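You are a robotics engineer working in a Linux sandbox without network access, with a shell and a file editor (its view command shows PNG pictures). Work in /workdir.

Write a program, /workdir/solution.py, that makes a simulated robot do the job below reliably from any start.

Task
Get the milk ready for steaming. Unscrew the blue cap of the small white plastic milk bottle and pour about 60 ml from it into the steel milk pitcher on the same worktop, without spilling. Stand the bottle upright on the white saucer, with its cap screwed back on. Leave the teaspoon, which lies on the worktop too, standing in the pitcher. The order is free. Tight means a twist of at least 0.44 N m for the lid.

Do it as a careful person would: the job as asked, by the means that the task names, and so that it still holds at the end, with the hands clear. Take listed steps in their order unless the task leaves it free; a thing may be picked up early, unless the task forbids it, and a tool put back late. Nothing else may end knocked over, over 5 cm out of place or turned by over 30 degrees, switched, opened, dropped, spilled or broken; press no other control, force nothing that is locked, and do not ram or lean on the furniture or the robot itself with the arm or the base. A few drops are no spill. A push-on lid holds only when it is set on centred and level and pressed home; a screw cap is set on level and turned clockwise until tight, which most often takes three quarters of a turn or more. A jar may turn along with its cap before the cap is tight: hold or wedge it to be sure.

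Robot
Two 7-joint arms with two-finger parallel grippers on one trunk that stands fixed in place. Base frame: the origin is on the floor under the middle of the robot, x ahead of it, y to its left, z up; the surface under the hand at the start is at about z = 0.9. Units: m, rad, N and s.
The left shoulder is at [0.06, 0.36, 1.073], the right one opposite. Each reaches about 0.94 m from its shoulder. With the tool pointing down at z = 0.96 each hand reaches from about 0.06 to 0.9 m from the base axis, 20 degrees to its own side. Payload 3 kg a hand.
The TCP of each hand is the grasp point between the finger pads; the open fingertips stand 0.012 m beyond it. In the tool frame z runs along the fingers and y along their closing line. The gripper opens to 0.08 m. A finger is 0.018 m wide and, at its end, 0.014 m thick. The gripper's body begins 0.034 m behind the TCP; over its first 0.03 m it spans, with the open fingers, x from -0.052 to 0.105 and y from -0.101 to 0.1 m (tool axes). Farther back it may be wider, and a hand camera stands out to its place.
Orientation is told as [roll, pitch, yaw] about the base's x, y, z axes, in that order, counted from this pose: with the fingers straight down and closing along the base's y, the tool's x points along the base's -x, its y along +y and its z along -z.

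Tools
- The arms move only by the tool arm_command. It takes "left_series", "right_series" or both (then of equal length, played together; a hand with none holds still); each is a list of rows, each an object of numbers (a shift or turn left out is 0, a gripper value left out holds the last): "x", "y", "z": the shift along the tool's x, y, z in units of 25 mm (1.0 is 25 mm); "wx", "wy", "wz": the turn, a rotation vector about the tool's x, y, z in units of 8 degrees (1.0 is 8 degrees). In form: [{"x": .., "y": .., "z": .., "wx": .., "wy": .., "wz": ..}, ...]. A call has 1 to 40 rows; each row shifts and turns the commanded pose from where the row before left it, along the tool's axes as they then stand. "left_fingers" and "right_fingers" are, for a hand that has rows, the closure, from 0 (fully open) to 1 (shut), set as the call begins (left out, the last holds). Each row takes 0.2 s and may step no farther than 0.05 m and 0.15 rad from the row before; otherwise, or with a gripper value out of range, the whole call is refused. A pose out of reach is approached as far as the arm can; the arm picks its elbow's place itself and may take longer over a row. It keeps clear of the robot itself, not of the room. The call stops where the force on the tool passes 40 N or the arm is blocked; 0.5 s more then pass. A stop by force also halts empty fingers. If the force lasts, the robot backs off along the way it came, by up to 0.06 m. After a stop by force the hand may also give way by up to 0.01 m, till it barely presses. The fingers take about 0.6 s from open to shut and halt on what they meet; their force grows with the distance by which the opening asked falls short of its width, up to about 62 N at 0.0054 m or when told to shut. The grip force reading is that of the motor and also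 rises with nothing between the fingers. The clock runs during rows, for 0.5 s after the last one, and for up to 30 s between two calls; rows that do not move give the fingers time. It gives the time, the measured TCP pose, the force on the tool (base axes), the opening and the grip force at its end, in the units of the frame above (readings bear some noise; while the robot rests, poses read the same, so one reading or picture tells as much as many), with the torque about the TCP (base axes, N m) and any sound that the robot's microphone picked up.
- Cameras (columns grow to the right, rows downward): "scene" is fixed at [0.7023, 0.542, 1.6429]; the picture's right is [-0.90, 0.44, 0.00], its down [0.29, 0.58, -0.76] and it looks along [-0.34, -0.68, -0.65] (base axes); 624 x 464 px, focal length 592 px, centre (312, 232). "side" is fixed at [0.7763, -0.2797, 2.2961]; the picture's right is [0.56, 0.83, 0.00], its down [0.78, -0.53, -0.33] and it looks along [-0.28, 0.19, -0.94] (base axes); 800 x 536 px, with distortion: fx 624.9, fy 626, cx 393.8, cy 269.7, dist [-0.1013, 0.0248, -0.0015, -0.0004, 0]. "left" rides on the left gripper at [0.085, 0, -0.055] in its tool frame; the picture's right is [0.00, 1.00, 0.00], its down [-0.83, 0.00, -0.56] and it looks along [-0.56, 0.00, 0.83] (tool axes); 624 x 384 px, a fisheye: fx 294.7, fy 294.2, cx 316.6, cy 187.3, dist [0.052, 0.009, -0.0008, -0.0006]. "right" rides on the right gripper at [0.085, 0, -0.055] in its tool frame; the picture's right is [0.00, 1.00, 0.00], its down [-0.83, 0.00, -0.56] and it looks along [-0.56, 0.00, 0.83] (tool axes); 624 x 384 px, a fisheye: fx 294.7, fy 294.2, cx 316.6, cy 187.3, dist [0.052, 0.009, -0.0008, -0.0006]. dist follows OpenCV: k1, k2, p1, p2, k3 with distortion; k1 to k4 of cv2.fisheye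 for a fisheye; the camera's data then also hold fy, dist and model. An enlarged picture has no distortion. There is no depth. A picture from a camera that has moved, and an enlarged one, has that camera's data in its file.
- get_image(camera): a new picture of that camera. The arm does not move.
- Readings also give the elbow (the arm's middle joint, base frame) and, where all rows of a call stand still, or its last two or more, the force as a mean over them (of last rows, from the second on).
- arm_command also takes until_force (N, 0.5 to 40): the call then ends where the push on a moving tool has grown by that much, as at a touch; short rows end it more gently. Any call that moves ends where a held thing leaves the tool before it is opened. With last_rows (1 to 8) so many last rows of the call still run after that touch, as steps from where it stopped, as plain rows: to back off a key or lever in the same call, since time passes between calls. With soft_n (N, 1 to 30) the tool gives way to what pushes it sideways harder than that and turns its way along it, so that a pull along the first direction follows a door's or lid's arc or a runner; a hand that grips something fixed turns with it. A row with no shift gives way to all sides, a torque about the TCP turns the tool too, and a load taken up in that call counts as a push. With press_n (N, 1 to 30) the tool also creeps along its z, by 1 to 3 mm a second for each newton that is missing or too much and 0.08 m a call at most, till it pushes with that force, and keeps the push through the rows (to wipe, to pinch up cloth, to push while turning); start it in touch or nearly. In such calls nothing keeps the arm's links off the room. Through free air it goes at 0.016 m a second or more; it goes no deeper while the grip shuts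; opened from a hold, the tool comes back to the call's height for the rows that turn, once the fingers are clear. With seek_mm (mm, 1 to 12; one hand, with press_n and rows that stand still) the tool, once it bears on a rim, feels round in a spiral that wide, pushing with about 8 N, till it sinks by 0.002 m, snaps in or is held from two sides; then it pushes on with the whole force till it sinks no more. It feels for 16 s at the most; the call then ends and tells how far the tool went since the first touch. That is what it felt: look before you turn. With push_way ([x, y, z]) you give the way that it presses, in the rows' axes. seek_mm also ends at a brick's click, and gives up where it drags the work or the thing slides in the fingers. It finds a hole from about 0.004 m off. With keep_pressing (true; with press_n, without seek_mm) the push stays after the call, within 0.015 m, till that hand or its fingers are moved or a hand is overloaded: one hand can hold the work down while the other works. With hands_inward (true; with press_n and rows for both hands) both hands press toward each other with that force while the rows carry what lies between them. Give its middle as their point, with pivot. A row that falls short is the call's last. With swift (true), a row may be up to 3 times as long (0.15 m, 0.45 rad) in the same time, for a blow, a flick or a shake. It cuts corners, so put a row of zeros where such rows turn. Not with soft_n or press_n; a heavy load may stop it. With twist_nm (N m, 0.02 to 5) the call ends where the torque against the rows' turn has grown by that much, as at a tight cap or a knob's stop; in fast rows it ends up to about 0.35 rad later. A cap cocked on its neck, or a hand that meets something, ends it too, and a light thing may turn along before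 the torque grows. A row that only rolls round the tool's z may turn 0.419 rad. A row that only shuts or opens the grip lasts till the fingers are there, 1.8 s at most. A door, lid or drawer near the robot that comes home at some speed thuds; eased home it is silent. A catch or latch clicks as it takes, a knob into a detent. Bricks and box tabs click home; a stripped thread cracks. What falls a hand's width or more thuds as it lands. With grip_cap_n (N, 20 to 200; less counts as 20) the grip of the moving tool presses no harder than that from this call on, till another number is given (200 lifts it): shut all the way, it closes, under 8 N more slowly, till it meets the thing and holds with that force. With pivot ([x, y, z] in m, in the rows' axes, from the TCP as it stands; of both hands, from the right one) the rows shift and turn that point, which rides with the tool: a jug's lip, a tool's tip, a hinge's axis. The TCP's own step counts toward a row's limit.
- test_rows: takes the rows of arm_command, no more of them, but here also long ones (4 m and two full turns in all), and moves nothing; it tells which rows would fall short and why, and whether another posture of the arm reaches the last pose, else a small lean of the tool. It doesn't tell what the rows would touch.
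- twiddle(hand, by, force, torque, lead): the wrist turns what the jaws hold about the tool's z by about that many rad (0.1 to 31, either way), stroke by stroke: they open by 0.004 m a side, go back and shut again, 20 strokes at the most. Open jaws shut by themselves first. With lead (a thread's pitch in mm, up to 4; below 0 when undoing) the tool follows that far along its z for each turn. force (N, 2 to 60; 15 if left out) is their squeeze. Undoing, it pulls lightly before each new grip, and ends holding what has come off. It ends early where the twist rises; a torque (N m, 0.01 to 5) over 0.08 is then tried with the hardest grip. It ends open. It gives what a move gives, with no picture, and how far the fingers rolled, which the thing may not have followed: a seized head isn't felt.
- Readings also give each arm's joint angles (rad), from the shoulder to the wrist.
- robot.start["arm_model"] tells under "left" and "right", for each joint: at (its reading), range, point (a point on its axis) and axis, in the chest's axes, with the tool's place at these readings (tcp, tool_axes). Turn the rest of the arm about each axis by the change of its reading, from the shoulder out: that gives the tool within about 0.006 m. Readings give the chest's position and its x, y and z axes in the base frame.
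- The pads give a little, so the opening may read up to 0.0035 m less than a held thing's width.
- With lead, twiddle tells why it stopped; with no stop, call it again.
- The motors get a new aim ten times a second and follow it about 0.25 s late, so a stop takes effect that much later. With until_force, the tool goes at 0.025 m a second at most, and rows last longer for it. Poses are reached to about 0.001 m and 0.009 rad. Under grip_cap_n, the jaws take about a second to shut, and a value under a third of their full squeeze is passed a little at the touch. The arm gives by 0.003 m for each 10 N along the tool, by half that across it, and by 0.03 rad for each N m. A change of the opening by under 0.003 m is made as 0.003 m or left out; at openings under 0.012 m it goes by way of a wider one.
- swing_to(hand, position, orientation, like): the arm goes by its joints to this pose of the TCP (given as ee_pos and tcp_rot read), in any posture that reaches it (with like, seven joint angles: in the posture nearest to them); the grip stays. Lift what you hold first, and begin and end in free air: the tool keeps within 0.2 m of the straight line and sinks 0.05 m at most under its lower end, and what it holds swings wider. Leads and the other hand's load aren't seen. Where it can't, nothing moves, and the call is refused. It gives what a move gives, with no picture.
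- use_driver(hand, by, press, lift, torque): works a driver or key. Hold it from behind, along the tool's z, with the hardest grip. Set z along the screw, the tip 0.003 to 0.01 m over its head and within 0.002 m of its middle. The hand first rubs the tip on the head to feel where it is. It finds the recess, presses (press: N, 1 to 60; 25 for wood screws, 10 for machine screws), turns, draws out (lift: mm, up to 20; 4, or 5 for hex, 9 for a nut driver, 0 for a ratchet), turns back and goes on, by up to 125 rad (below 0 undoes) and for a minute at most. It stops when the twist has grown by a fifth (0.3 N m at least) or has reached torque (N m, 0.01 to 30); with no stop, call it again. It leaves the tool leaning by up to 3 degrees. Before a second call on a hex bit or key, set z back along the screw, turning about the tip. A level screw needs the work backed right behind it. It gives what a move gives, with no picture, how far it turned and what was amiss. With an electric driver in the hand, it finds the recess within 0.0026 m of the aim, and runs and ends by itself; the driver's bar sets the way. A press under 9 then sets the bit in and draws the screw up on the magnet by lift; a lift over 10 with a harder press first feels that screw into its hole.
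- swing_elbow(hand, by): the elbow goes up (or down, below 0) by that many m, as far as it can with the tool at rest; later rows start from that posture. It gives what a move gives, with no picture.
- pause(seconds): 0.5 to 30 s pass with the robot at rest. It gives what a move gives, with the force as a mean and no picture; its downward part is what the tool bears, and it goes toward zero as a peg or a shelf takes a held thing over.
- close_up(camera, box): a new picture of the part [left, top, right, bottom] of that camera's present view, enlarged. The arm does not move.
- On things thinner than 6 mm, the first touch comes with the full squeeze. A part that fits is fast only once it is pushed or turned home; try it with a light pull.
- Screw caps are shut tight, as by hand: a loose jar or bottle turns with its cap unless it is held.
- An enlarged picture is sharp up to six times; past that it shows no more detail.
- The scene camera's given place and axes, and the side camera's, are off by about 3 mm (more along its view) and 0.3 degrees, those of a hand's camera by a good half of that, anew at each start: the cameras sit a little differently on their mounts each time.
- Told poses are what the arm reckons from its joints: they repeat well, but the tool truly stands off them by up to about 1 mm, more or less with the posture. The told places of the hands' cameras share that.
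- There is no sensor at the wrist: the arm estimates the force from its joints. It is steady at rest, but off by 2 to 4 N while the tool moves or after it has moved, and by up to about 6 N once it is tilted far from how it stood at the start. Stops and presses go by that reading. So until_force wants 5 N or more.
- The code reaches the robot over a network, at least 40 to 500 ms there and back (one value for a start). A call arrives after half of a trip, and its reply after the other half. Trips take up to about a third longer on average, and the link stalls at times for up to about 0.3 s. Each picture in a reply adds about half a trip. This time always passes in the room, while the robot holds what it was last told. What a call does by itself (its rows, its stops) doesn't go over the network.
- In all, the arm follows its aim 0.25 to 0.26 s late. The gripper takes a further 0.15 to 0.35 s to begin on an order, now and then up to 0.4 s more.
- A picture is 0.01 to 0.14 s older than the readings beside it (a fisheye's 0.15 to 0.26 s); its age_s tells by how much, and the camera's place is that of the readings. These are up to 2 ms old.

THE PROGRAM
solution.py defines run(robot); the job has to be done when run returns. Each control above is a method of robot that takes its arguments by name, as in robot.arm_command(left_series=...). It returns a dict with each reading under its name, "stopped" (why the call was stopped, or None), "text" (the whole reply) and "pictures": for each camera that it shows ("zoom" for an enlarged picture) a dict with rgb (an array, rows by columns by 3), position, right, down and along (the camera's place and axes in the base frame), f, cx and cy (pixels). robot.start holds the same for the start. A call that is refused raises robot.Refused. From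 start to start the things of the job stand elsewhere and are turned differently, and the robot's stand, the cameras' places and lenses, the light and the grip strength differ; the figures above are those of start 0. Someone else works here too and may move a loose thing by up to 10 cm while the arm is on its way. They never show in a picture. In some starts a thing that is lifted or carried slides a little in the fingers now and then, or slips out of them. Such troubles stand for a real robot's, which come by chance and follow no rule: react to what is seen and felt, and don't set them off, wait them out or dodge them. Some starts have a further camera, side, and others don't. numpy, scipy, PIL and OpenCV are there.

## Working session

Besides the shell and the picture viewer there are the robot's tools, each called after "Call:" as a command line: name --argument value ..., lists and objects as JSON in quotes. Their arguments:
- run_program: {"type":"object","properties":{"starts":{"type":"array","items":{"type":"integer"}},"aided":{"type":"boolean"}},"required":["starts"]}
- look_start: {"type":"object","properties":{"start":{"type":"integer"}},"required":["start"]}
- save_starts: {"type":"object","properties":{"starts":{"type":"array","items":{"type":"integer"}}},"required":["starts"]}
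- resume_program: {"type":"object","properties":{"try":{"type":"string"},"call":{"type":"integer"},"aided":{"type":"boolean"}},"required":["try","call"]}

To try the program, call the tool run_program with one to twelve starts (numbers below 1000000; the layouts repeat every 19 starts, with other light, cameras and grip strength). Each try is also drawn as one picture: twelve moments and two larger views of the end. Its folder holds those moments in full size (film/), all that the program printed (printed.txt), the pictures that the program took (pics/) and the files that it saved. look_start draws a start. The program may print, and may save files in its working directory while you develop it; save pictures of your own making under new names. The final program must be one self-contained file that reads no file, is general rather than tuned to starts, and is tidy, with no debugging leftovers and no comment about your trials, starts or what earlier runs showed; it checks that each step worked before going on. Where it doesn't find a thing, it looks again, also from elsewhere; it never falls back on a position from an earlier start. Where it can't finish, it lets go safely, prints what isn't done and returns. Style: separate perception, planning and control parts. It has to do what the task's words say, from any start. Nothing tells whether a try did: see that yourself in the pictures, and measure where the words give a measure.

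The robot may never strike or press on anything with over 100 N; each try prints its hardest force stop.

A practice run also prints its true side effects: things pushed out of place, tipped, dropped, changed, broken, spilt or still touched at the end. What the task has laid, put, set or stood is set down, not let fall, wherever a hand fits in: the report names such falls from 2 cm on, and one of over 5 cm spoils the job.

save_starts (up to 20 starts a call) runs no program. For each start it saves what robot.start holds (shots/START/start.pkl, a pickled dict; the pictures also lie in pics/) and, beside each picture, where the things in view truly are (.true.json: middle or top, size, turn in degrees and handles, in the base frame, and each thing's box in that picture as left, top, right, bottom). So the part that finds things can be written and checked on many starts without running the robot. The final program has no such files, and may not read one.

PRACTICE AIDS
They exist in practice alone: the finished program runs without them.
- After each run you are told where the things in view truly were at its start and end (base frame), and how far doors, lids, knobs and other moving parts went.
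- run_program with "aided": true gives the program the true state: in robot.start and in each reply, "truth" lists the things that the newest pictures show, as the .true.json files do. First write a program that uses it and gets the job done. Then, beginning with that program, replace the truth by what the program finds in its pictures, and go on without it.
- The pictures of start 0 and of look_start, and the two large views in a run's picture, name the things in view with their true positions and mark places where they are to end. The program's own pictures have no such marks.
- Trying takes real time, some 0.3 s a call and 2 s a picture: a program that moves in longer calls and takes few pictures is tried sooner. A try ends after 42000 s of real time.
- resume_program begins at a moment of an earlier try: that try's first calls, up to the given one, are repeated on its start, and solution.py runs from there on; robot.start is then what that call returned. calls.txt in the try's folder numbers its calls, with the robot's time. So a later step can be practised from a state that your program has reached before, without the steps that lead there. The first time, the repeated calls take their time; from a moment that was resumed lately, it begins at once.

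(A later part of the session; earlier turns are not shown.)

```bash
cd /workdir/dev; ls; wc -l s_*.py wrap.py; cat build.sh; cat s_a.py
```

```text
bak1
build.sh
common.py
e1.py
e2.py
e2r.py
e3b.py
e3r.py
e4r.py
e5r.py
f1.py
f2.py
f3.py
f4.py
f5.py
geo.py
k1.py
k2.py
kin0.py
lib0.py
mont.py
mp.py
out
s_a.py
s_b.py
s_c.py
s_d.py
s_e.py
s_f.py
sv.py
t0.py
t1.py
t10.py
t11.py
t12.py
t13.py
t14.py
t15.py
t2.py
t3.py
t4.py
t5.py
t6.py
t7.py
t8.py
t9.py
v1.py
v2.py
v3.py
v4.py
vol.py
wrap.py
  108 s_a.py
  170 s_b.py
  254 s_c.py
  322 s_d.py
  119 s_e.py
  317 s_f.py
   63 wrap.py
 1353 total
#!/bin/bash
# build.sh [extra dev files...]  (no args = final, clean)
cd /workdir/dev; cat s_?.py "$@" > ../solution.py; python3 -c "import ast;ast.parse(open('/workdir/solution.py').read())"; wc -l ../solution.py
"""Get the milk ready for steaming.

The left hand lifts the bottle by its cap and the right hand takes its body. The left hand unscrews
the cap and watches the level in the pitcher while the right hand pours. The cap is screwed on again,
the bottle is stood on the saucer and the teaspoon is stood in the pitcher.

Parts: geometry, perception (pictures to places), planning (places to poses), control (poses to
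motion) and the job, which strings them together. Units are m, rad, N and ml, in the base frame.
"""
import itertools

import cv2
import numpy as np
from scipy.optimize import least_squares
from scipy.spatial.transform import Rotation

# ======================================================================================= geometry

X, Y, Z = np.eye(3)
DOWN = np.diag([-1.0, 1.0, -1.0])
HANDS = ('left', 'right')
TABLE = 0.9


def unit(vector):
    return vector / np.linalg.norm(vector)


def level(angle):
    """The horizontal unit vector (or vectors) at this bearing."""
    return np.stack([np.cos(angle), np.sin(angle), np.zeros_like(angle, dtype=float)], -1)


def bearing(vector):
    return np.arctan2(vector[1], vector[0])


def wrap(angle):
    return (angle + np.pi) % (2 * np.pi) - np.pi


def turn(axis, angle):
    return Rotation.from_rotvec(np.asarray(axis, float) * angle).as_matrix()


def at_height(point, z):
    return np.array([point[0], point[1], z])


def apart(first, second):
    """The distance between two points as seen from above."""
    return np.hypot(first[0] - second[0], first[1] - second[1])


def pose_at(position, heading=0.0, pitch=0.0, roll=0.0):
    """A tool pose as six numbers that can be blended: position, heading and tilt.

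    With no tilt the fingers point down and the camera looks along the heading; pitch swings the
    fingers that way too."""
    return np.r_[position, heading, roll, -pitch]


def axes_of(pose):
    return turn(Z, pose[3]) @ turn([pose[4], pose[5], 0], 1.0) @ DOWN


def pose_of(position, axes, heading_near):
    _, _, z, w = Rotation.from_matrix(axes @ DOWN).as_quat()
    heading = heading_near + wrap(2 * np.arctan2(z, w) - heading_near)
    return np.r_[position, heading, Rotation.from_matrix(turn(Z, -heading) @ axes @ DOWN).as_rotvec()[:2]]


def shifted(pose, shift):
    return pose + np.r_[shift, 0, 0, 0]


def to_base(pose, local):
    return pose[:3] + local @ axes_of(pose).T


def to_tool(pose, point):
    return (point - pose[:3]) @ axes_of(pose)


def steps_between(first, second, stride, swing):
    change = second - first
    angle = abs(change[3]) + np.linalg.norm(change[4:])
    return max(1, int(np.ceil(max(np.linalg.norm(change[:3]) / stride, angle / swing))))


def balls_at(pose, balls):
    """Balls (x, y, z, radius) that ride with the tool, in the base frame."""
    return np.c_[to_base(pose, balls[:, :3]), balls[:, 3]]


def finger_balls(gap):
    return np.array([(0, side * (gap / 2 + out), z, radius) for side in (1, -1)
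                     for out, z, radius in ((0.007, 0.004, 0.011), (0.009, -0.008, 0.012),
                                            (0.016, -0.02, 0.012), (0.02, -0.031, 0.012))])


HAND_BALLS = np.array(
    [(0, y, -0.056, 0.025) for y in np.linspace(-0.08, 0.08, 7)]
    + [(0, y, -0.088, 0.033) for y in np.linspace(-0.072, 0.072, 5)]
    + [(-0.035, 0, -0.07, 0.026), (0.055, 0, -0.09, 0.015), (0.092, 0, -0.066, 0.026),
       (0, 0.06, -0.125, 0.04), (0, -0.06, -0.125, 0.04), (0, 0, -0.14, 0.05), (0, 0, -0.2, 0.055)])
```

```bash
cd /workdir/dev; cat s_b.py
```

```text
# ===================================================================================== perception

def blur(image, sigma):
    return cv2.GaussianBlur(image, (0, 0), sigma)


class View:
    """A picture with its camera's place and lens. `trim` corrects the camera's mounting."""

    def __init__(self, picture, camera, trim):
        self.picture, self.camera = picture, camera
        self.mount(trim)
        rgb = picture['rgb'].astype(np.float32)
        self.grey = np.log(rgb.mean(2) + 10)
        self.blue = (rgb[..., 2] - rgb[..., 0]) / (rgb[..., 2] + rgb[..., 0] + 20)
        self.free = np.zeros(self.grey.shape, np.uint8)
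        self.free[2:-2, 2:-2] = 1

    def mount(self, trim):
        axes = np.array([self.picture[key] for key in ('right', 'down', 'along')], float).T
        self.position = np.asarray(self.picture['position'], float) + axes @ trim[:3]
        self.axes = axes @ turn(trim[3:], 1.0)

    def hide(self, balls):
        """Leaves out the parts of the picture that these balls (x, y, z, radius) cover."""
        for ball in balls:
            way = ball[:3] - self.position
            reach = np.linalg.norm(way)
            if reach > 1.1 * ball[3] and way @ self.axes[:, 2] > ball[3] * (self.picture.get('model') != 'fisheye'):
                across = unit(np.cross(way, self.axes[:, 2] + 0.01 * self.axes[:, 0]))
                circle = level(np.arange(0, 2 * np.pi, 0.3))[:, :2] @ [across, np.cross(way / reach, across)]
                edge = self.project(ball[:3] + circle * ball[3] / np.sqrt(1 - (ball[3] / reach) ** 2))
                cv2.fillPoly(self.free, [np.clip(edge, -1e4, 1e4).astype(np.int32)], 0)
        return self

    def project(self, points):
        lens = self.picture
        x, y, z = np.moveaxis((points - self.position) @ self.axes, -1, 0)
        if lens.get('model') == 'fisheye':
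            radius = np.hypot(x, y)
            angle = np.arctan2(radius, z)
            scale = angle * np.polyval([*lens['dist'][::-1], 1.0], angle ** 2) / np.maximum(radius, 1e-9)
        else:
            scale = 1 / np.maximum(z, 1e-6)
        return np.stack([lens['cx'] + lens['f'] * x * scale,
                         lens['cy'] + lens.get('fy', lens['f']) * y * scale], -1)

    def sample(self, image, points):
        """The image's values at a 2-D array of points, and which of these are in sight."""
        pixels = np.clip(self.project(points), -1e4, 1e4).astype(np.float32)
        values = cv2.remap(image, pixels, None, cv2.INTER_LINEAR, borderMode=cv2.BORDER_REPLICATE)
        return values, cv2.remap(self.free, pixels, None, cv2.INTER_NEAREST) > 0

    def pixel_size(self, point):
        return np.linalg.norm(point - self.position) / self.picture['f']


class Grid:
    """A horizontal raster with rows along x and columns along y."""

    def __init__(self, low, high, step):
        self.low, self.step = np.array(low[:2], float), step
        self.xy = np.stack(np.meshgrid(*[np.arange(a, b, step) for a, b in zip(low[:2], high)],
                                       indexing='ij'), -1)
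        self.shape = self.xy.shape[:2]

    def points(self, z):
        return np.dstack([self.xy, np.full(self.shape, z)])

    def cells(self, points):
        index = np.rint((points[..., :2] - self.low) / self.step).astype(int)
        return tuple(np.moveaxis(np.clip(index, 0, np.array(self.shape) - 1), -1, 0))


WORKTOP = Grid((0.2, -0.7), (1.1, 0.6), 0.0015)


def grain(view):
    """The worktop's speckle as this view would show it from straight above, at unit contrast."""
    flat, inside = view.sample(view.grey, WORKTOP.points(TABLE))
    band = blur(flat, 1.2) - blur(flat, 4)
    return band / np.sqrt(blur(band * band, 4) + 1e-4) * cv2.erode(inside.astype(np.uint8), np.ones((7, 7)))


def match_grain(first, second, half=14, reach=7):
    """Pairs of raster cells at which two grain images show the same patch."""
    pairs = []
    edge = half + reach
    for row, col in itertools.product(*[range(edge, size - edge, 3 * half) for size in first.shape]):
        patch = first[row - half:row + half + 1, col - half:col + half + 1]
        window = second[row - edge:row + edge + 1, col - edge:col + edge + 1]
        if not (patch.all() and window.all()):
            continue
        score = cv2.matchTemplate(window, patch, cv2.TM_CCOEFF_NORMED)
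        i, j = np.unravel_index(score.argmax(), score.shape)
        if score[i, j] > 0.6 and 0 < i < 2 * reach and 0 < j < 2 * reach:
            shift = [i + vertex(*score[i - 1:i + 2, j]), j + vertex(*score[i, j - 1:j + 2])]
            pairs.append([(row, col), np.add((row, col), shift) - reach])
    return np.reshape(pairs, (-1, 2, 2))


def vertex(before, peak, after):
    """Where, from -0.5 to 0.5, the parabola through three samples peaks."""
    return np.clip(0.5 * (after - before) / np.maximum(2 * peak - before - after, 1e-9), -0.5, 0.5)


def calibrate(views):
    """The mounting error of each hand camera, from patches of the worktop seen in several views."""
    grains = [grain(view) for view in views]
    owners, spots = [], []
    for i, j in itertools.combinations(range(len(views)), 2):
        pairs = match_grain(grains[i], grains[j])
        owners += [(i, j)] * len(pairs)
        spots += list(WORKTOP.low + pairs * WORKTOP.step)
    if len(spots) < 50:
        return {hand: np.zeros(6) for hand in HANDS}
    owners = np.array(owners)
    spots = np.dstack([spots, np.full(owners.shape, TABLE)])
    spread = np.r_[np.tile([0.002] * 3 + [0.003] * 3, 2), np.tile([0.0003] * 3 + [0.0005] * 3, len(views))]
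    rays = spots - np.array([view.position for view in views])[owners]

    def misfit(scaled):
        errors = (scaled * spread).reshape(-1, 6)
        origins, turns = [], []
        for view, own in zip(views, errors[2:]):
            trim = errors[HANDS.index(view.camera)] + own
            origins.append(view.position + view.axes @ trim[:3])
            turns.append(view.axes @ trim[3:])
        origin, ray = np.array(origins)[owners], rays + np.cross(np.array(turns)[owners], rays)
        hit = origin[..., :2] + ray[..., :2] * (TABLE - origin[..., 2:]) / ray[..., 2:]
        gap = (hit[:, 0] - hit[:, 1]).ravel() / 0.0005
        return np.r_[gap / (1 + gap ** 2) ** 0.25, scaled]

    errors = least_squares(misfit, np.zeros(len(spread))).x * spread
    return dict(zip(HANDS, errors[:12].reshape(2, 6)))


def disc(radius):
    size = 2 * int(radius / WORKTOP.step) + 1
    return cv2.getStructuringElement(cv2.MORPH_ELLIPSE, (size, size))


def bare_worktop(views):
    """The cells of the worktop at which two views from well apart show the same speckle."""
    grains = [grain(view) for view in views]
    power = [blur(image * image, 6) + 0.1 for image in grains]
    agreement = np.zeros(WORKTOP.shape, np.float32)
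    for i, j in itertools.combinations(range(len(views)), 2):
        if np.linalg.norm(views[i].position - views[j].position) > 0.1:
            agreement = np.maximum(agreement, blur(grains[i] * grains[j], 6) / np.sqrt(power[i] * power[j]))
    return agreement > 0.55


def map_worktop(bare, places):
    """Two maps of distances, the given places left aside: to anything that isn't bare worktop, and
    to the clutter at its sides."""
    taken = cv2.morphologyEx(1 - bare.astype(np.uint8), cv2.MORPH_CLOSE, disc(0.018))
    taken = cv2.morphologyEx(taken, cv2.MORPH_OPEN, disc(0.013))
    for place in places:
        taken[np.linalg.norm(WORKTOP.xy - place[:2], axis=-1) < 0.07] = 0
    central = np.abs(WORKTOP.xy[0, :, 1]) < 0.25
    deep = cv2.erode((taken[:, central].mean(1, keepdims=True) < 0.3).astype(np.uint8), np.ones((21, 1)),
                     borderValue=0)
    taken[:np.argmax(deep)] = 1
    _, labels = cv2.connectedComponents(taken * np.maximum.accumulate(deep))
    clutter = np.isin(labels, labels[:, [0, -1]]) & (labels > 0)
    return [cv2.distanceTransform(1 - mask.astype(np.uint8), cv2.DIST_L2, 5) * WORKTOP.step
            for mask in (taken, clutter)]
```

```bash
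cd /workdir/dev; cat s_c.py
```

```text
CAP_RADIUS, CAP_HEIGHT, CAP_TOP = 0.021, 0.016, 0.156
RIM_RADIUS, RIM_HEIGHT = 0.031, 0.097
SAUCER_RADIUS, SAUCER_HEIGHT = 0.06, 0.017
ROUND_TOPS = {'bottle': (CAP_RADIUS, CAP_TOP), 'pitcher': (RIM_RADIUS, RIM_HEIGHT),
              'saucer': (SAUCER_RADIUS, SAUCER_HEIGHT)}


def ring(radius, z, angles=np.linspace(-np.pi, np.pi, 90, endpoint=False)):
    return level(angles) * np.reshape(radius, (-1, 1)) + z * Z


def rim(start, end, count):
    """A stretch of the pitcher's rim; the spout is at angle 0."""
    angles = np.linspace(start, end, count)
    return ring(np.interp(np.degrees(np.abs(wrap(angles))), [0, 5, 10, 15, 20, 25, 32],
                          [0.0388, 0.0382, 0.0366, 0.0346, 0.033, 0.032, 0.0309]), RIM_HEIGHT, angles)


def spoon_height(along):
    """How high a lying spoon is, so far from its middle toward the bowl."""
    return np.interp(along, [-0.07, -0.055, -0.04, 0.018, 0.07], [0.002, 0.002, 0.0035, 0.013, 0.0105])


def spoon_half_width(along):
    return np.maximum(np.interp(along, [-0.06, -0.03, 0.018], [0.0042, 0.0037, 0.0018]),
                      0.0141 * np.sqrt(np.clip(1 - ((along - 0.0487) / 0.0217) ** 2, 0, 1)))


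def spoon_edges(start, end, count):
    along = np.linspace(start, end, count)
    return [np.stack([along, side * spoon_half_width(along), spoon_height(along)], -1) for side in (1, -1)]


# The edges that each thing shows, in its own frame, grouped in parts that must all be seen.
OUTLINES = {
    'bottle': [[ring(CAP_RADIUS - 0.0003, CAP_TOP - 0.0003)]],
    'saucer': [[ring(SAUCER_RADIUS, SAUCER_HEIGHT)]],
    'pitcher': [[rim(0.5, 2 * np.pi - 0.5, 90)], [rim(-0.5, 0.5, 30)]],
    'spoon': [spoon_edges(-0.066, -0.026, 20), spoon_edges(-0.024, 0.018, 20), spoon_edges(0.029, 0.069, 24)],
}


def edge_field(image, sigma):
    """Edge directions as doubled angles, of length near 1 where an edge outdoes the usual texture."""
    down, across = np.gradient(blur(image, sigma))
    power = down ** 2 + across ** 2
    usual = np.median(np.r_[power[power > 1e-9], 1e-9])
    field = np.dstack([across ** 2 - down ** 2, 2 * across * down]) / (power + 4 * usual)[..., None]
    return field.astype(np.float32)


def fine_detail(view):
    """Contrast finer than the worktop's speckle, as polished steel shows it."""
    power = blur((blur(view.grey, 0.7) - blur(view.grey, 1.6)) ** 2, 1.5)
    return np.log1p(power / (np.median(power) + 1e-9))


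def colour_fit(name, view):
    """From 0 to 1 for each pixel: how well its colour suits the thing's top."""
    if name == 'bottle':
        return np.clip(view.blue / 0.2, 0, 1)
    if name == 'saucer':
        return np.clip((view.grey - np.float32(np.percentile(view.grey, 20))) / 0.6, 0, 1)
    return np.ones_like(view.grey)


def mosaic(views, plane, feature, sharpness):
    """The mean of a feature over the views that see each point, the closest views counting most."""
    total, weights = 0, 1e-3
    for view in views:
        reach = np.linalg.norm(plane - view.position, axis=-1)
        seen = view.sample(view.grey, plane)[1]
        weight = (seen * (0.001 * view.picture['f'] / reach) ** sharpness)[..., None]
        total, weights = total + np.atleast_3d(feature(view)) * weight, weights + weight
    return (total / weights).astype(np.float32)


def round_top_score(name, views, grid):
    radius, height = ROUND_TOPS[name]
    plane = grid.points(TABLE + height)
    field = mosaic(views, plane, lambda view: edge_field(view.sample(view.grey, plane)[0], 0.7), 2)
    colour = mosaic(views, plane, lambda view: view.sample(colour_fit(name, view), plane)[0], 2)
    cells = np.arange(-int(radius / grid.step) - 4, int(radius / grid.step) + 5)
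    offset = cells[None] + 1j * cells[:, None]
    band = np.exp(-0.5 * (np.abs(offset) - radius / grid.step) ** 2)
    kernel = band / band.sum() * np.exp(2j * np.angle(offset))
    edges = cv2.filter2D(field[..., 0], -1, kernel.real) + cv2.filter2D(field[..., 1], -1, kernel.imag)
    return edges * blur(colour, 0.4 * radius / grid.step) ** 2, np.zeros(grid.shape)


def spoon_score(views, grid):
    """A spoon is a shiny bowl and a shiny handle with plain worktop around them."""
    plane = grid.points(TABLE + 0.008)
    detail = mosaic(views, plane, lambda view: view.sample(fine_detail(view), plane)[0], 4)[..., 0]
    across, along = np.meshgrid(*[np.arange(-0.09, 0.0901, grid.step)] * 2)
    yaws = np.arange(-np.pi, np.pi, np.pi / 36)
    scores = []
    for yaw in yaws:
        u, v = along * np.cos(yaw) + across * np.sin(yaw), across * np.cos(yaw) - along * np.sin(yaw)
        outside = np.maximum(np.abs(v) - spoon_half_width(u), np.abs(u) - 0.07)
        masks = [(outside < 0) & (u > 0.028), (outside < 0.001) & (u < 0.028),
                 (outside > 0.008) & (outside < 0.018)]
        bowl, handle, around = [cv2.filter2D(detail, -1, mask / mask.sum()) for mask in masks]
        scores.append(np.minimum(bowl - around, 2 * (handle - around)))
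    return np.max(scores, 0), yaws[np.argmax(scores, 0)]


def search(name, views, low, high, count=4):
    """The likeliest places (x, y, z, yaw) of a thing on the worktop between two corners."""
    grid = Grid(np.subtract(low[:2], 0.09), np.add(high[:2], 0.09), 0.002 if name == 'spoon' else 0.00125)
    score, yaws = spoon_score(views, grid) if name == 'spoon' else round_top_score(name, views, grid)
    score[((grid.xy < low[:2]) | (grid.xy > high[:2])).any(-1)] = -1
    places = []
    for _ in range(count):
        cell = np.unravel_index(score.argmax(), score.shape)
        places.append(np.r_[grid.xy[cell], TABLE, yaws[cell]])
        score[np.linalg.norm(grid.xy - grid.xy[cell], axis=-1) < 0.04] = -1
    return places


def stands_free(name, place, bare):
    """From 0 to 1: how well the bare worktop around a place suits a thing that stands there."""
    half = (0.085, 0.03) if name == 'spoon' else (0.08, 0.08)
    around = place[:3] + (ring(1, 0) * [*half, 0]) @ turn(Z, place[3]).T
    return np.clip((bare[WORKTOP.cells(around)].mean() - 0.3) / 0.4, 0, 1)


def outline_score(view, parts):
    """A function that tells, for many poses of an outline, how well the picture's edges run along it."""
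    field = edge_field(view.grey, 0.8)

    def score(turns, origins, tolerance):
        soft = blur(field, max(tolerance / view.pixel_size(origins[0] + turns[0] @ parts[0][0][0]), 0.8))
        scores = []
        for lines in parts:
            points = np.concatenate(lines) @ turns.transpose(0, 2, 1) + origins[:, None]
            tangents = np.concatenate([np.gradient(line, axis=0) for line in lines]) @ turns.transpose(0, 2, 1)
            way = view.project(points + 0.1 * tangents) - view.project(points)
            doubled = 2 * np.arctan2(way[..., 1], way[..., 0])
            edges, inside = view.sample(soft, points)
            along = -(edges[..., 0] * np.cos(doubled) + edges[..., 1] * np.sin(doubled))
            scores.append((along * inside).sum(1) / np.maximum(inside.sum(1), 0.5 * inside.shape[1]))
        return 0.5 * (np.mean(scores, 0) + np.min(scores, 0))

    return score


def border_score(view, borders, facing):
    """A function that tells, for many poses of a round thing, how well its borders show in a picture."""

    def score(turns, origins, tolerance):
        pixel = view.pixel_size(origins[0])
        width, total = max(tolerance, 1.2 * pixel), 0
        for image, radius, z, middle, half, (out, up) in borders:
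            angles = facing + np.radians(np.linspace(middle - half, middle + half, 40))
            soft = blur(view.blue / 0.15 if image == 'blue' else view.grey / 0.3, 0.7 * width / pixel)
            sides = [ring(radius + step * out, z + step * up, angles) @ turns.transpose(0, 2, 1) + origins[:, None]
                     for step in (-width, width)]
            total += np.tanh(view.sample(soft, sides[0])[0] - view.sample(soft, sides[1])[0]).mean(1)
        return total / len(borders)

    return score


def best_pose(score, axes, origin, moves, reaches, steps=(0.001, 0.0004, 0.00016)):
    """The best pose, and its score, within so many steps along each of the moves (shift and turn)."""
    for step in steps:
        twists = step * np.array(list(itertools.product(*[range(-n, n + 1) for n in reaches]))) @ moves
        turns = Rotation.from_rotvec(twists[:, 3:]).as_matrix() @ axes
        best = score(turns, origin + twists[:, :3], 0.6 * step).argmax()
        axes, origin, reaches = turns[best], origin + twists[best, :3], np.minimum(reaches, 3)
    return axes, origin, score(axes[None], origin[None], 0)[0]


def refine(name, view, place):
    """The place near this one at which a thing's outline fits a close view, and how well (0 to 1)."""
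    parts = OUTLINES[name]
    moves = np.diag([1, 1, 0, 0, 0, 20])[[0, 1, 5]]
    axes, origin, fit = best_pose(outline_score(view, parts[:1] if name == 'pitcher' else parts), turn(Z, place[3]),
                                  place[:3], moves, [7, 7, 5 * (name == 'spoon')])
    if name == 'pitcher':
        axes, origin, fit = best_pose(outline_score(view, parts), axes, origin, moves[2:], [157], [0.001])
    colour, seen = view.sample(colour_fit(name, view), origin + parts[0][0][None] * [0.8, 0.8, 1])
    return np.r_[origin, bearing(axes[:, 0])], fit * (colour * seen).sum() / max(seen.sum(), 1)


# Arcs at which a round thing's picture changes: the picture (blue or grey), radius, height over the
# thing's top, middle and half-width in degrees from the camera's side, and the way (out, up) it fades.
CAP_TOP_BORDERS = [('blue', 0.0205, 0, 180, 70, (1, 0)), ('grey', 0.0205, 0, 0, 60, (1, 0))]
BORDERS = {
    'cap': CAP_TOP_BORDERS + [('blue', CAP_RADIUS, -CAP_HEIGHT, 0, 60, (0, -1))],
    'bottle': CAP_TOP_BORDERS + [('blue', CAP_RADIUS, -0.0215, 0, 60, (0, -1))],
    'open bottle': [('grey', 0.0167, 0, 0, 90, (-1, 0)), ('grey', 0.0167, 0, 180, 90, (-1, 0)),
                    ('blue', 0.0183, -0.014, 0, 65, (-1, 0)), ('blue', 0.0208, -0.0185, 0, 80, (1, 0))],
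}
# The spoon's outline as it hangs over its tip, with its hollow toward -x.
SPOON_TIP = np.array([0.07, 0, 0.0105])
HANGING_SPOON = [[(line - SPOON_TIP)[:, ::-1] * [-1, 1, -1] for line in lines] for lines in OUTLINES['spoon']]


def locate_held(name, view, axes, origin, hinge):
    """The pose near this one of a thing that may have slid and swung about the fingers' closing line."""
    if name == 'spoon':
        moves = np.array([[*axes[:, 2], 0, 0, 0], [*np.cross(hinge, -2 * axes[:, 2]), *(20 * hinge)],
                          [*hinge, 0, 0, 0]])
        return best_pose(outline_score(view, HANGING_SPOON[1:]), axes, origin, moves, [14, 14, 3])
    sight = unit(origin - view.position)
    across = unit(np.cross(sight, hinge))
    depth = 25 * np.linalg.norm(origin - view.position)
    moves = np.vstack([np.c_[[across, np.cross(sight, across), depth * sight], np.zeros((3, 3))],
                       np.r_[0, 0, 0, 40 * hinge]])
    score = border_score(view, BORDERS[name], bearing(-sight @ axes))
    axes, origin, _ = best_pose(score, axes, origin, moves, [12, 10, 4, 0], [0.001])
    return best_pose(score, axes, origin, moves, [3, 3, 2, 4], [0.001, 0.0004, 0.00016, 0.00006])


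def standing_spoon(view, pitcher):
    """How well the best fit of a spoon's handle that leans out of the pitcher shows (0 to 1)."""
    turns, origins = [], []
    for side, lean, skew in itertools.product(np.radians(np.arange(0, 360, 1.5)), np.radians(np.arange(4, 33, 4)),
                                              np.radians(np.arange(-24, 25, 8))):
        turns.append(turn(Z, side + skew) @ turn(Y, lean))
        origins.append(pitcher[:3] + RIM_HEIGHT * Z + (RIM_RADIUS - 0.001) * level(side) - 0.1 * turns[-1][:, 2])
    handle = [[np.linspace([0, y, low], [0, 1.1 * y, low + 0.03], 12) for y in (-0.0036, 0.0036)]
              for low in (0.07, 0.1)]
    return outline_score(view, handle)(np.array(turns), np.array(origins), 0.0005).max()


def wall_radius(height):
    """The pitcher's inner radius at this height over the worktop."""
    return np.interp(height, [0.02, 0.042, 0.052, 0.062, 0.082, RIM_HEIGHT],
                     [0.041, 0.0384, 0.0368, 0.0349, 0.031, 0.0304])


def milk_below(height):
    """The ml that the pitcher holds up to this height, give or take a constant."""
    heights = np.linspace(0, height, 200)
    return np.mean(np.pi * wall_radius(heights) ** 2) * height * 1e6


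def milk_level(view, pitcher, low, high):
    """The height, between two bounds, of the line where the milk meets the pitcher's far wall."""
    heights = np.arange(low - 0.002, high + 0.002, 0.0001)
    angles = bearing(pitcher[:3] - view.position) + np.radians(np.linspace(-60, 60, 120))
    wall = pitcher[:3] + level(angles) * wall_radius(heights)[:, None, None] + heights[:, None, None] * Z
    grey, seen = view.sample(view.grey, wall)
    sight = view.position - wall
    crossing = wall + sight * (pitcher[2] + RIM_HEIGHT - wall[..., 2:]) / sight[..., 2:]
    seen &= np.linalg.norm((crossing - pitcher[:3])[..., :2], axis=-1) < RIM_RADIUS - 0.003
    slope = np.gradient(cv2.GaussianBlur(grey, (0, 0), sigmaX=3, sigmaY=3), axis=0)
    score = ((np.tanh(np.abs(slope) / 0.015) * seen).sum(1) / np.maximum(seen.sum(1), 30))[20:-20]
    return heights[20 + score.argmax()], score.max()
```

```bash
cd /workdir/dev; cat s_d.py
```

```text
# ======================================================================================= planning

BOTTLE_HEIGHT, LIP_RADIUS = 0.153, 0.018
BOTTLE_PROFILE = ([0, 0.1, 0.112, 0.123, 0.133, 0.139, 0.14, BOTTLE_HEIGHT],
                  [0.036, 0.036, 0.033, 0.027, 0.021, 0.021, LIP_RADIUS, LIP_RADIUS])
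CAP_GRASP = 0.151
CRUISE = 1.16
NO_LOAD = np.zeros((0, 4))
PARK = {'left': pose_at([0.42, 0.34, 1.38]), 'right': pose_at([0.42, -0.55, 1.37])}
STATION = pose_at([0.55, 0.0, 1.13], np.pi / 2, np.pi / 2)
LIP_IN_HAND = np.array([-0.092, 0, 0.0055])
SURVEY = [{'left': pose_at([x, 0.12, z], heading, pitch), 'right': pose_at([x, -0.22, z], -heading, pitch)}
          for x, z, heading, pitch in ((0.42, 1.27, 0, -0.35), (0.48, 1.28, 1.0, -0.2), (0.56, 1.24, 0, -0.25),
                                       (0.64, 1.25, -1.4, -0.3), (0.72, 1.19, 0, 0))]


def bottle_balls(lip, up):
    """Balls that cover a bottle with its mouth here and its axis along `up`."""
    return np.array([np.r_[lip - depth * up, radius] for depth, radius in (
        (0.006, 0.025), (0.022, 0.028), (0.05, 0.039), (0.075, 0.039), (0.1, 0.039), (0.128, 0.045))])


def cylinders_of(name, place):
    """Upright cylinders (x, y, radius, top) that cover a thing."""
    parts = {'bottle': [(0, 0.037, 0.125), (0, 0.023, CAP_TOP)],
             'saucer': [(0, SAUCER_RADIUS, 0.018)],
             'pitcher': [(0, 0.042, 0.05), (0, 0.035, RIM_HEIGHT), (0.028, 0.012, RIM_HEIGHT),
                         (-0.046, 0.011, 0.095), (-0.066, 0.011, 0.09)],
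             'spoon': [(along, 0.016, 0.014) for along in np.linspace(-0.056, 0.056, 5)]}[name]
    return [np.r_[(place[:3] + along * level(place[3]))[:2], radius, place[2] + top]
            for along, radius, top in parts]


class Room:
    """What is known of the worktop: where the four things are, and how much room there is."""

    def __init__(self, places, bare, open_space):
        self.places, self.bare, self.open_space = places, bare, open_space

    def clearance(self, balls, ignore=()):
        """The least distance from the balls to the things."""
        x, y, radius, top = np.array([part for name, place in self.places.items() if name not in ignore
                                      for part in cylinders_of(name, place)] + [(0, 0, 0, 0)]).T
        sideways = np.maximum(np.hypot(balls[:, :1] - x, balls[:, 1:2] - y) - radius, 0)
        return (np.hypot(sideways, np.maximum(balls[:, 2:3] - top, 0)) - balls[:, 3:]).min()

    def crowding(self, balls):
        """A cost for coming near the clutter, whose height isn't known."""
        gap = self.open_space[WORKTOP.cells(balls)] - balls[:, 3]
        low = np.clip((1.26 - (balls[:, 2] - balls[:, 3])) / 0.12, 0, 1)
        return 12 * np.max(low * np.clip(1 - gap / 0.07, 0, None) ** 2)

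    def free_spots(self, radius, ignore):
        """Bare spots in front of the robot with this much room around them."""
        spots = np.array(list(itertools.product(np.arange(0.42, 0.71, 0.04), np.arange(-0.24, 0.17, 0.04), [TABLE])))
        return [spot for spot in spots if self.bare[WORKTOP.cells(spot)] > radius
                and self.clearance(np.r_[spot, radius][None], ignore) > 0]


class Arm:
    """The kinematics of one arm."""

    def __init__(self, start, hand):
        model, chest = start['arm_model'][hand], np.array(start['chest axes']).T
        self.at = np.array(model['at'])
        self.low, self.high = np.array(model['range']).T
        self.points = np.array(model['point']) @ chest.T + start['chest position']
        self.spindles = np.array([unit(chest @ axis) for axis in model['axis']])
        self.tcp = chest @ model['tcp'] + start['chest position']
        self.axes = Rotation.from_matrix(chest @ np.array(model['tool_axes']).T).as_matrix()
        self.shoulder = self.points[0]
        self.side = 1 if hand == 'left' else -1

    def forward(self, joints):
        turns = Rotation.from_rotvec(self.spindles * (joints - self.at)[:, None]).as_matrix()
        rotation, offset, points, spindles = np.eye(3), np.zeros(3), np.empty((7, 3)), np.empty((7, 3))
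        for i in range(7):
            points[i], spindles[i] = rotation @ self.points[i] + offset, rotation @ self.spindles[i]
            rotation = rotation @ turns[i]
            offset = points[i] - rotation @ self.points[i]
        return rotation @ self.tcp + offset, rotation @ self.axes, points, spindles

    def inverse(self, pose, joints):
        """The joints near these that reach the pose, with the joints' places; None if there are none."""
        goal = axes_of(pose)
        for attempt in range(12):
            tcp, axes, points, spindles = self.forward(joints)
            error = np.r_[pose[:3] - tcp, 0.3 * Rotation.from_matrix(goal @ axes.T).as_rotvec()]
            if np.linalg.norm(error) < 0.001:
                return joints, points
            jacobian = np.vstack([np.cross(spindles, tcp - points).T, 0.3 * spindles.T])
            elbow_up = 3 * np.cross(spindles, points[3] - points)[:, 2] * (np.arange(7) < 3)
            spare = np.linalg.svd(jacobian)[2][-1]
            step = jacobian.T @ np.linalg.solve(jacobian @ jacobian.T + 2e-4 * np.eye(6), error)
            step += spare * (spare @ elbow_up) * (attempt < 2)
            joints = np.clip(joints + step * min(1, 0.4 / np.abs(step).max()), self.low + 0.05, self.high - 0.05)
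        return None

    def trace(self, joints, poses):
        """How strained the arm gets along these poses, and balls that cover its forearm on the way."""
        strain, balls = 0, []
        for pose in poses:
            solution = self.inverse(pose, joints)
            if solution is None:
                return None
            joints, points = solution
            margin = min((joints - self.low).min(), (self.high - joints).min(), joints[3] - 0.4)
            strain = max(strain, 3 * max(0, 1 - margin / 0.4) ** 2)
            balls += [np.r_[point, 0.065] for point in np.linspace(points[3], points[5], 6)]
        return strain, np.array(balls)

    def wound(self, pose):
        """The same pose, with its heading counted so that the wrist can turn to it."""
        middle = bearing(pose[:3] - self.shoulder) - self.side * np.pi / 4
        return np.r_[pose[:3], middle + wrap(pose[3] - middle), pose[4:]]

    def stretch(self, pose):
        along = axes_of(pose)[:, 2]
        way = pose[:3] - 0.207 * along - self.shoulder
        return np.linalg.norm(way - 0.088 * unit(way - (way @ along) * along))

    def drawn_in(self, pose):
        """The pose, moved toward the shoulder as far as it takes to reach it with ease."""
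        while self.stretch(pose) > 0.7 and apart(pose, self.shoulder) > 0.3:
            pose = shifted(pose, 0.005 * level(bearing(self.shoulder - pose[:3])))
        return pose

    def route(self, start, goal, height):
        """Poses that lead from one pose to another: up to this height, across and down."""
        if apart(start, goal) < 0.03 and np.abs(goal - start)[3:].max() < 0.3:
            return [goal]
        ends = [self.drawn_in(np.r_[at_height(pose, max(pose[2], height)), pose[3:]]) for pose in (start, goal)]
        return [ends[0]] * int(start[2] < height - 0.01) + [ends[1]] * int(goal[2] < height - 0.01) + [goal]


def densely(poses, stride=0.04, swing=0.2):
    return [poses[0]] + [pose for first, second in zip(poses, poses[1:])
                         for pose in np.linspace(first, second, steps_between(first, second, stride, swing) + 1)[1:]]


class Option:
    """One way to do a step: the poses that a hand goes through, and what speaks against it."""

    def __init__(self, hand, poses, cost, load=NO_LOAD, gap=0.08, ignore=(), height=CRUISE, **details):
        self.hand, self.poses, self.cost = hand, poses, cost
        self.load, self.gap, self.ignore, self.height = load, gap, ignore, height
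        self.__dict__.update(details)

    def balls(self, poses):
        own = np.vstack([HAND_BALLS, NO_LOAD if self.gap is None else finger_balls(self.gap), self.load])
        return np.vstack([balls_at(pose, own) for pose in poses])


class Planner:
    """Chooses among the ways to do a step."""

    def __init__(self, start):
        self.arms = {hand: Arm(start, hand) for hand in HANDS}
        self.room = None

    def rank(self, options, state, avoid=NO_LOAD, enough=12):
        """The options that the arms can carry out from their present (pose, joints), best first."""
        rough = []
        for option in options:
            arm = self.arms[option.hand]
            if max(arm.stretch(pose) for pose in option.poses) > 0.716:
                continue
            unwind = arm.wound(option.poses[0]) - option.poses[0]
            option.poses = [pose + unwind for pose in option.poses]
            balls = option.balls(densely(option.poses, 0.025))
            gap = self.room.clearance(balls, option.ignore)
            if len(avoid):
                reach = np.linalg.norm(balls[:, None, :3] - avoid[:, :3], axis=-1) - balls[:, 3:] - avoid[:, 3]
                gap = min(gap, reach.min() - 0.025)
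            if gap > 0.002:
                option.cost += 6 * max(0, 1 - gap / 0.025) ** 2
                rough.append((option.cost + self.room.crowding(balls), option))
        ranked = []
        for least, option in sorted(rough, key=lambda entry: entry[0]):
            if len(ranked) >= enough and least > min(entry[0] for entry in ranked):
                break
            arm, (pose, joints) = self.arms[option.hand], state[option.hand]
            option.route = arm.route(pose, option.poses[0], option.height)
            path = densely([pose] + option.route + option.poses[1:])[1:]
            traced = arm.trace(joints, path)
            if traced is not None:
                strain, forearm = traced
                crowding = self.room.crowding(np.vstack([option.balls(path), forearm]))
                ranked.append((max(least, option.cost + crowding) + strain, option))
        return [option for _, option in sorted(ranked, key=lambda entry: entry[0])]

    def facing(self, hand, point):
        return bearing(point[:3] - self.arms[hand].shoulder)

    def viewpoints(self, hand, name, height, load, attempt):
        """Poses from which a hand looks down at a thing, from another side at each attempt."""
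        place = self.room.places[name]
        aside = (0, 0.09, -0.09)[attempt % 3]
        for swing in np.radians([0, 30, -30, 60, -60]):
            heading = self.facing(hand, place) + swing
            position = at_height(place, height) + aside * level(heading + np.pi / 2) + 0.01 * level(heading)
            yield Option(hand, [self.arms[hand].drawn_in(pose_at(position, heading))], abs(swing), load=load,
                         ignore=[name] + ['bottle'] * (len(load) > 0), height=height)

    # ---- the bottle, by its cap

    def cap_pitch(self, hand, *places):
        """The least pitch of the hand with which it reaches the cap at all these places, or None."""
        for pitch in 0, 0.25, 0.5:
            poses = [pose_at(at_height(place, place[2] + CAP_GRASP + 0.03), self.facing(hand, place), pitch)
                     for place in places]
            if max(self.arms[hand].stretch(pose) for pose in poses) < 0.707:
                return pitch
        return None

    def cap_grasps(self, hand, pitch):
        bottle = self.room.places['bottle']
        for swing in np.radians([0, 25, -25, 50, -50, 80, -80]):
            grasp = pose_at(bottle[:3] + CAP_GRASP * Z, self.facing(hand, bottle) + swing, pitch)
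            hover = self.arms[hand].drawn_in(shifted(grasp, 0.09 * Z))
            yield Option(hand, [hover, shifted(grasp, 0.03 * Z), grasp], abs(swing), ignore=['bottle'])

    def bottle_settings(self, hand, foot_in_hand, pitch, spots):
        """Ways to stand the bottle that hangs in this hand with its foot on one of the (spot, cost)."""
        for (spot, cost), swing in itertools.product(spots, np.radians([0, 30, -30, 60, -60])):
            end = pose_at(np.zeros(3), self.facing(hand, spot) + swing, pitch)
            end = shifted(end, spot - to_base(end, foot_in_hand))
            hover = self.arms[hand].drawn_in(shifted(end, 0.045 * Z))
            up = Z @ axes_of(end)
            yield Option(hand, [hover, shifted(end, 0.02 * Z), end], cost + abs(swing), gap=2 * CAP_RADIUS, spot=spot,
                         load=bottle_balls(foot_in_hand + BOTTLE_HEIGHT * up, up), ignore=['bottle', 'saucer'])

    def carrying_height(self, start, end):
        """The lowest tool height at which a hanging bottle clears everything between two places."""
        for foot in TABLE + 0.045, TABLE + 0.13:
            balls = np.array([np.r_[at_height(point, foot + rise), 0.037] for rise in (0.02, 0.06)
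                              for point in np.linspace(start[:3], end[:3], 12)])
            if self.room.clearance(balls, ['bottle', 'saucer']) > 0.06:
                break
        return foot + CAP_GRASP

    # ---- pouring

    def pour_pose(self, lip_in_hand, heading, tilt):
        """The pose that tilts the bottle so far, with its lip as low over the pitcher as is safe."""
        pitcher = self.room.places['pitcher']
        pose = pose_at(np.zeros(3), heading, np.pi / 2 - tilt)
        up = -axes_of(pose)[:, 0]
        spill = axes_of(pose)[:, 2] * LIP_RADIUS
        mouth = pitcher[:3] + RIM_HEIGHT * Z - 0.011 * level(heading) - spill
        walls = [ring(wall_radius(z) + 0.001, z) for z in np.arange(0.03, RIM_HEIGHT, 0.005)]
        handle = [(-x, y, 0.094) for x in np.arange(0.03, 0.078, 0.004) for y in (-0.008, 0, 0.008)]
        surface = pitcher[:3] + np.vstack(walls + [rim(-np.pi, np.pi, 120), handle]) @ turn(Z, pitcher[3]).T
        for rise in np.arange(0.016, 0.2, 0.001):
            way = surface - mouth - rise * Z
            height = way @ up + BOTTLE_HEIGHT
            radial = np.linalg.norm(np.cross(way, up), axis=1) - np.interp(height, *BOTTLE_PROFILE)
            if np.hypot(np.maximum(radial, 0), np.maximum(np.maximum(-height, height - BOTTLE_HEIGHT), 0)).min() > 0.006:
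                break
        return shifted(pose, mouth + rise * Z - to_base(pose, lip_in_hand)), rise

    def pours(self, lip_in_hand):
        pitcher = self.room.places['pitcher']
        for swing in np.radians(np.arange(10, 111, 10)):
            heading = self.facing('right', pitcher) + swing
            poses, rises = zip(*[self.pour_pose(lip_in_hand, heading, tilt) for tilt in np.radians([20, 40, 60, 80])])
            entry = pose_at(at_height(poses[0], STATION[2]), heading, np.pi / 2 - 0.15)
            yield Option('right', [entry, *poses], abs(swing - 1.0) + 200 * rises[2], gap=0.072,
                         ignore=['bottle', 'spoon'], height=STATION[2], heading=heading)

    def lookouts(self, pour_heading):
        """Poses of the left hand from which its camera sees the milk meet the pitcher's wall."""
        pitcher = self.room.places['pitcher']
        for side, slope, reach in itertools.product(np.radians(np.arange(-105, 106, 15)), np.radians([52, 60]),
                                                    (0.27, 0.32)):
            way = level(pour_heading + side)
            eye = pitcher[:3] + 0.07 * Z + reach * (np.cos(slope) * way + np.sin(slope) * Z)
            pose = pose_at(np.zeros(3), bearing(-way), np.radians(68) - slope)
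            spout = max(0, 1 - abs(wrap(bearing(-way) - pitcher[3])) / 1.0)
            cost = abs(abs(side) - 1.1) + spout + 4 * slope + 5 * reach
            yield Option('left', [shifted(pose, eye - to_base(pose, np.array([0.085, 0, -0.055])))], cost,
                         gap=2 * CAP_RADIUS, ignore=['bottle'], height=1.26)

    # ---- the spoon

    def spoon_grasps(self, hands, for_standing):
        """Pinches of the handle. For standing the spoon, the hand leans well back over its end."""
        spoon = self.room.places['spoon']
        if for_standing:
            ways = itertools.product([-0.032], [np.pi], np.radians([-35, -42, -28]), [0], np.radians([0, 15, -15, 30, -30]))
        else:
            ways = itertools.product([-0.02, -0.005, 0.01], [0, np.pi], np.radians([0, 15, -15, 30, -30]),
                                     np.radians([0, 10, -10, 20, -20]), np.radians([0, 20, -20, 40, -40]))
        for hand, (along, flip, pitch, roll, skew) in itertools.product(hands, list(ways)):
            gap = 0.022 + 0.03 * abs(np.tan(skew))
            grasp = pose_at(np.zeros(3), spoon[3] + flip + skew, pitch, roll)
            tips = to_base(grasp, np.array(list(itertools.product((-0.009, 0.009), (-gap / 2 - 0.014, gap / 2 + 0.014), [0.012]))))
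            pinch = to_base(grasp, np.array([0.009 * np.sign(pitch), 0, 0.012]))
            lift = 0.001 - tips[:, 2].min()
            if pinch[2] + lift > spoon_height(along) - 0.002:
                continue
            grasp = shifted(grasp, spoon[:3] + along * level(spoon[3]) - at_height(pinch, -lift))
            if (balls_at(grasp, HAND_BALLS) @ [0, 0, 1, -1]).min() < TABLE + 0.002:
                continue
            hover = self.arms[hand].drawn_in(shifted(grasp, 0.14 * Z))
            cost = 3 * abs(skew) + 4 * abs(roll) + 2 * abs(pitch + 0.61 * for_standing) + 10 * abs(along + 0.005)
            yield Option(hand, [hover, shifted(grasp, 0.02 * Z), grasp], cost, gap=gap, ignore=['spoon'],
                         skew=skew, along=along)

    def spoon_standings(self, hand, tip_in_hand, way_in_hand):
        """Ways to stand the held spoon on the pitcher's floor; `way_in_hand` points to its tip."""
        pitcher, lean = self.room.places['pitcher'], np.radians(12)
        pitch = np.pi / 2 - np.arctan2(way_in_hand[2], way_in_hand[0]) - lean
        for swing in np.radians(np.arange(-180, 180, 20)):
            end = pose_at(np.zeros(3), self.facing(hand, pitcher) + swing, pitch)
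            tip = pitcher[:3] + 0.005 * Z - 0.02 * level(end[3])
            end = shifted(end, tip - to_base(end, tip_in_hand))
            way = axes_of(end) @ way_in_hand
            yield Option(hand, [shifted(end, -0.125 * way), shifted(end, -0.012 * way), end], 0.3 * abs(swing),
                         gap=None, ignore=['spoon'], way=way)
```

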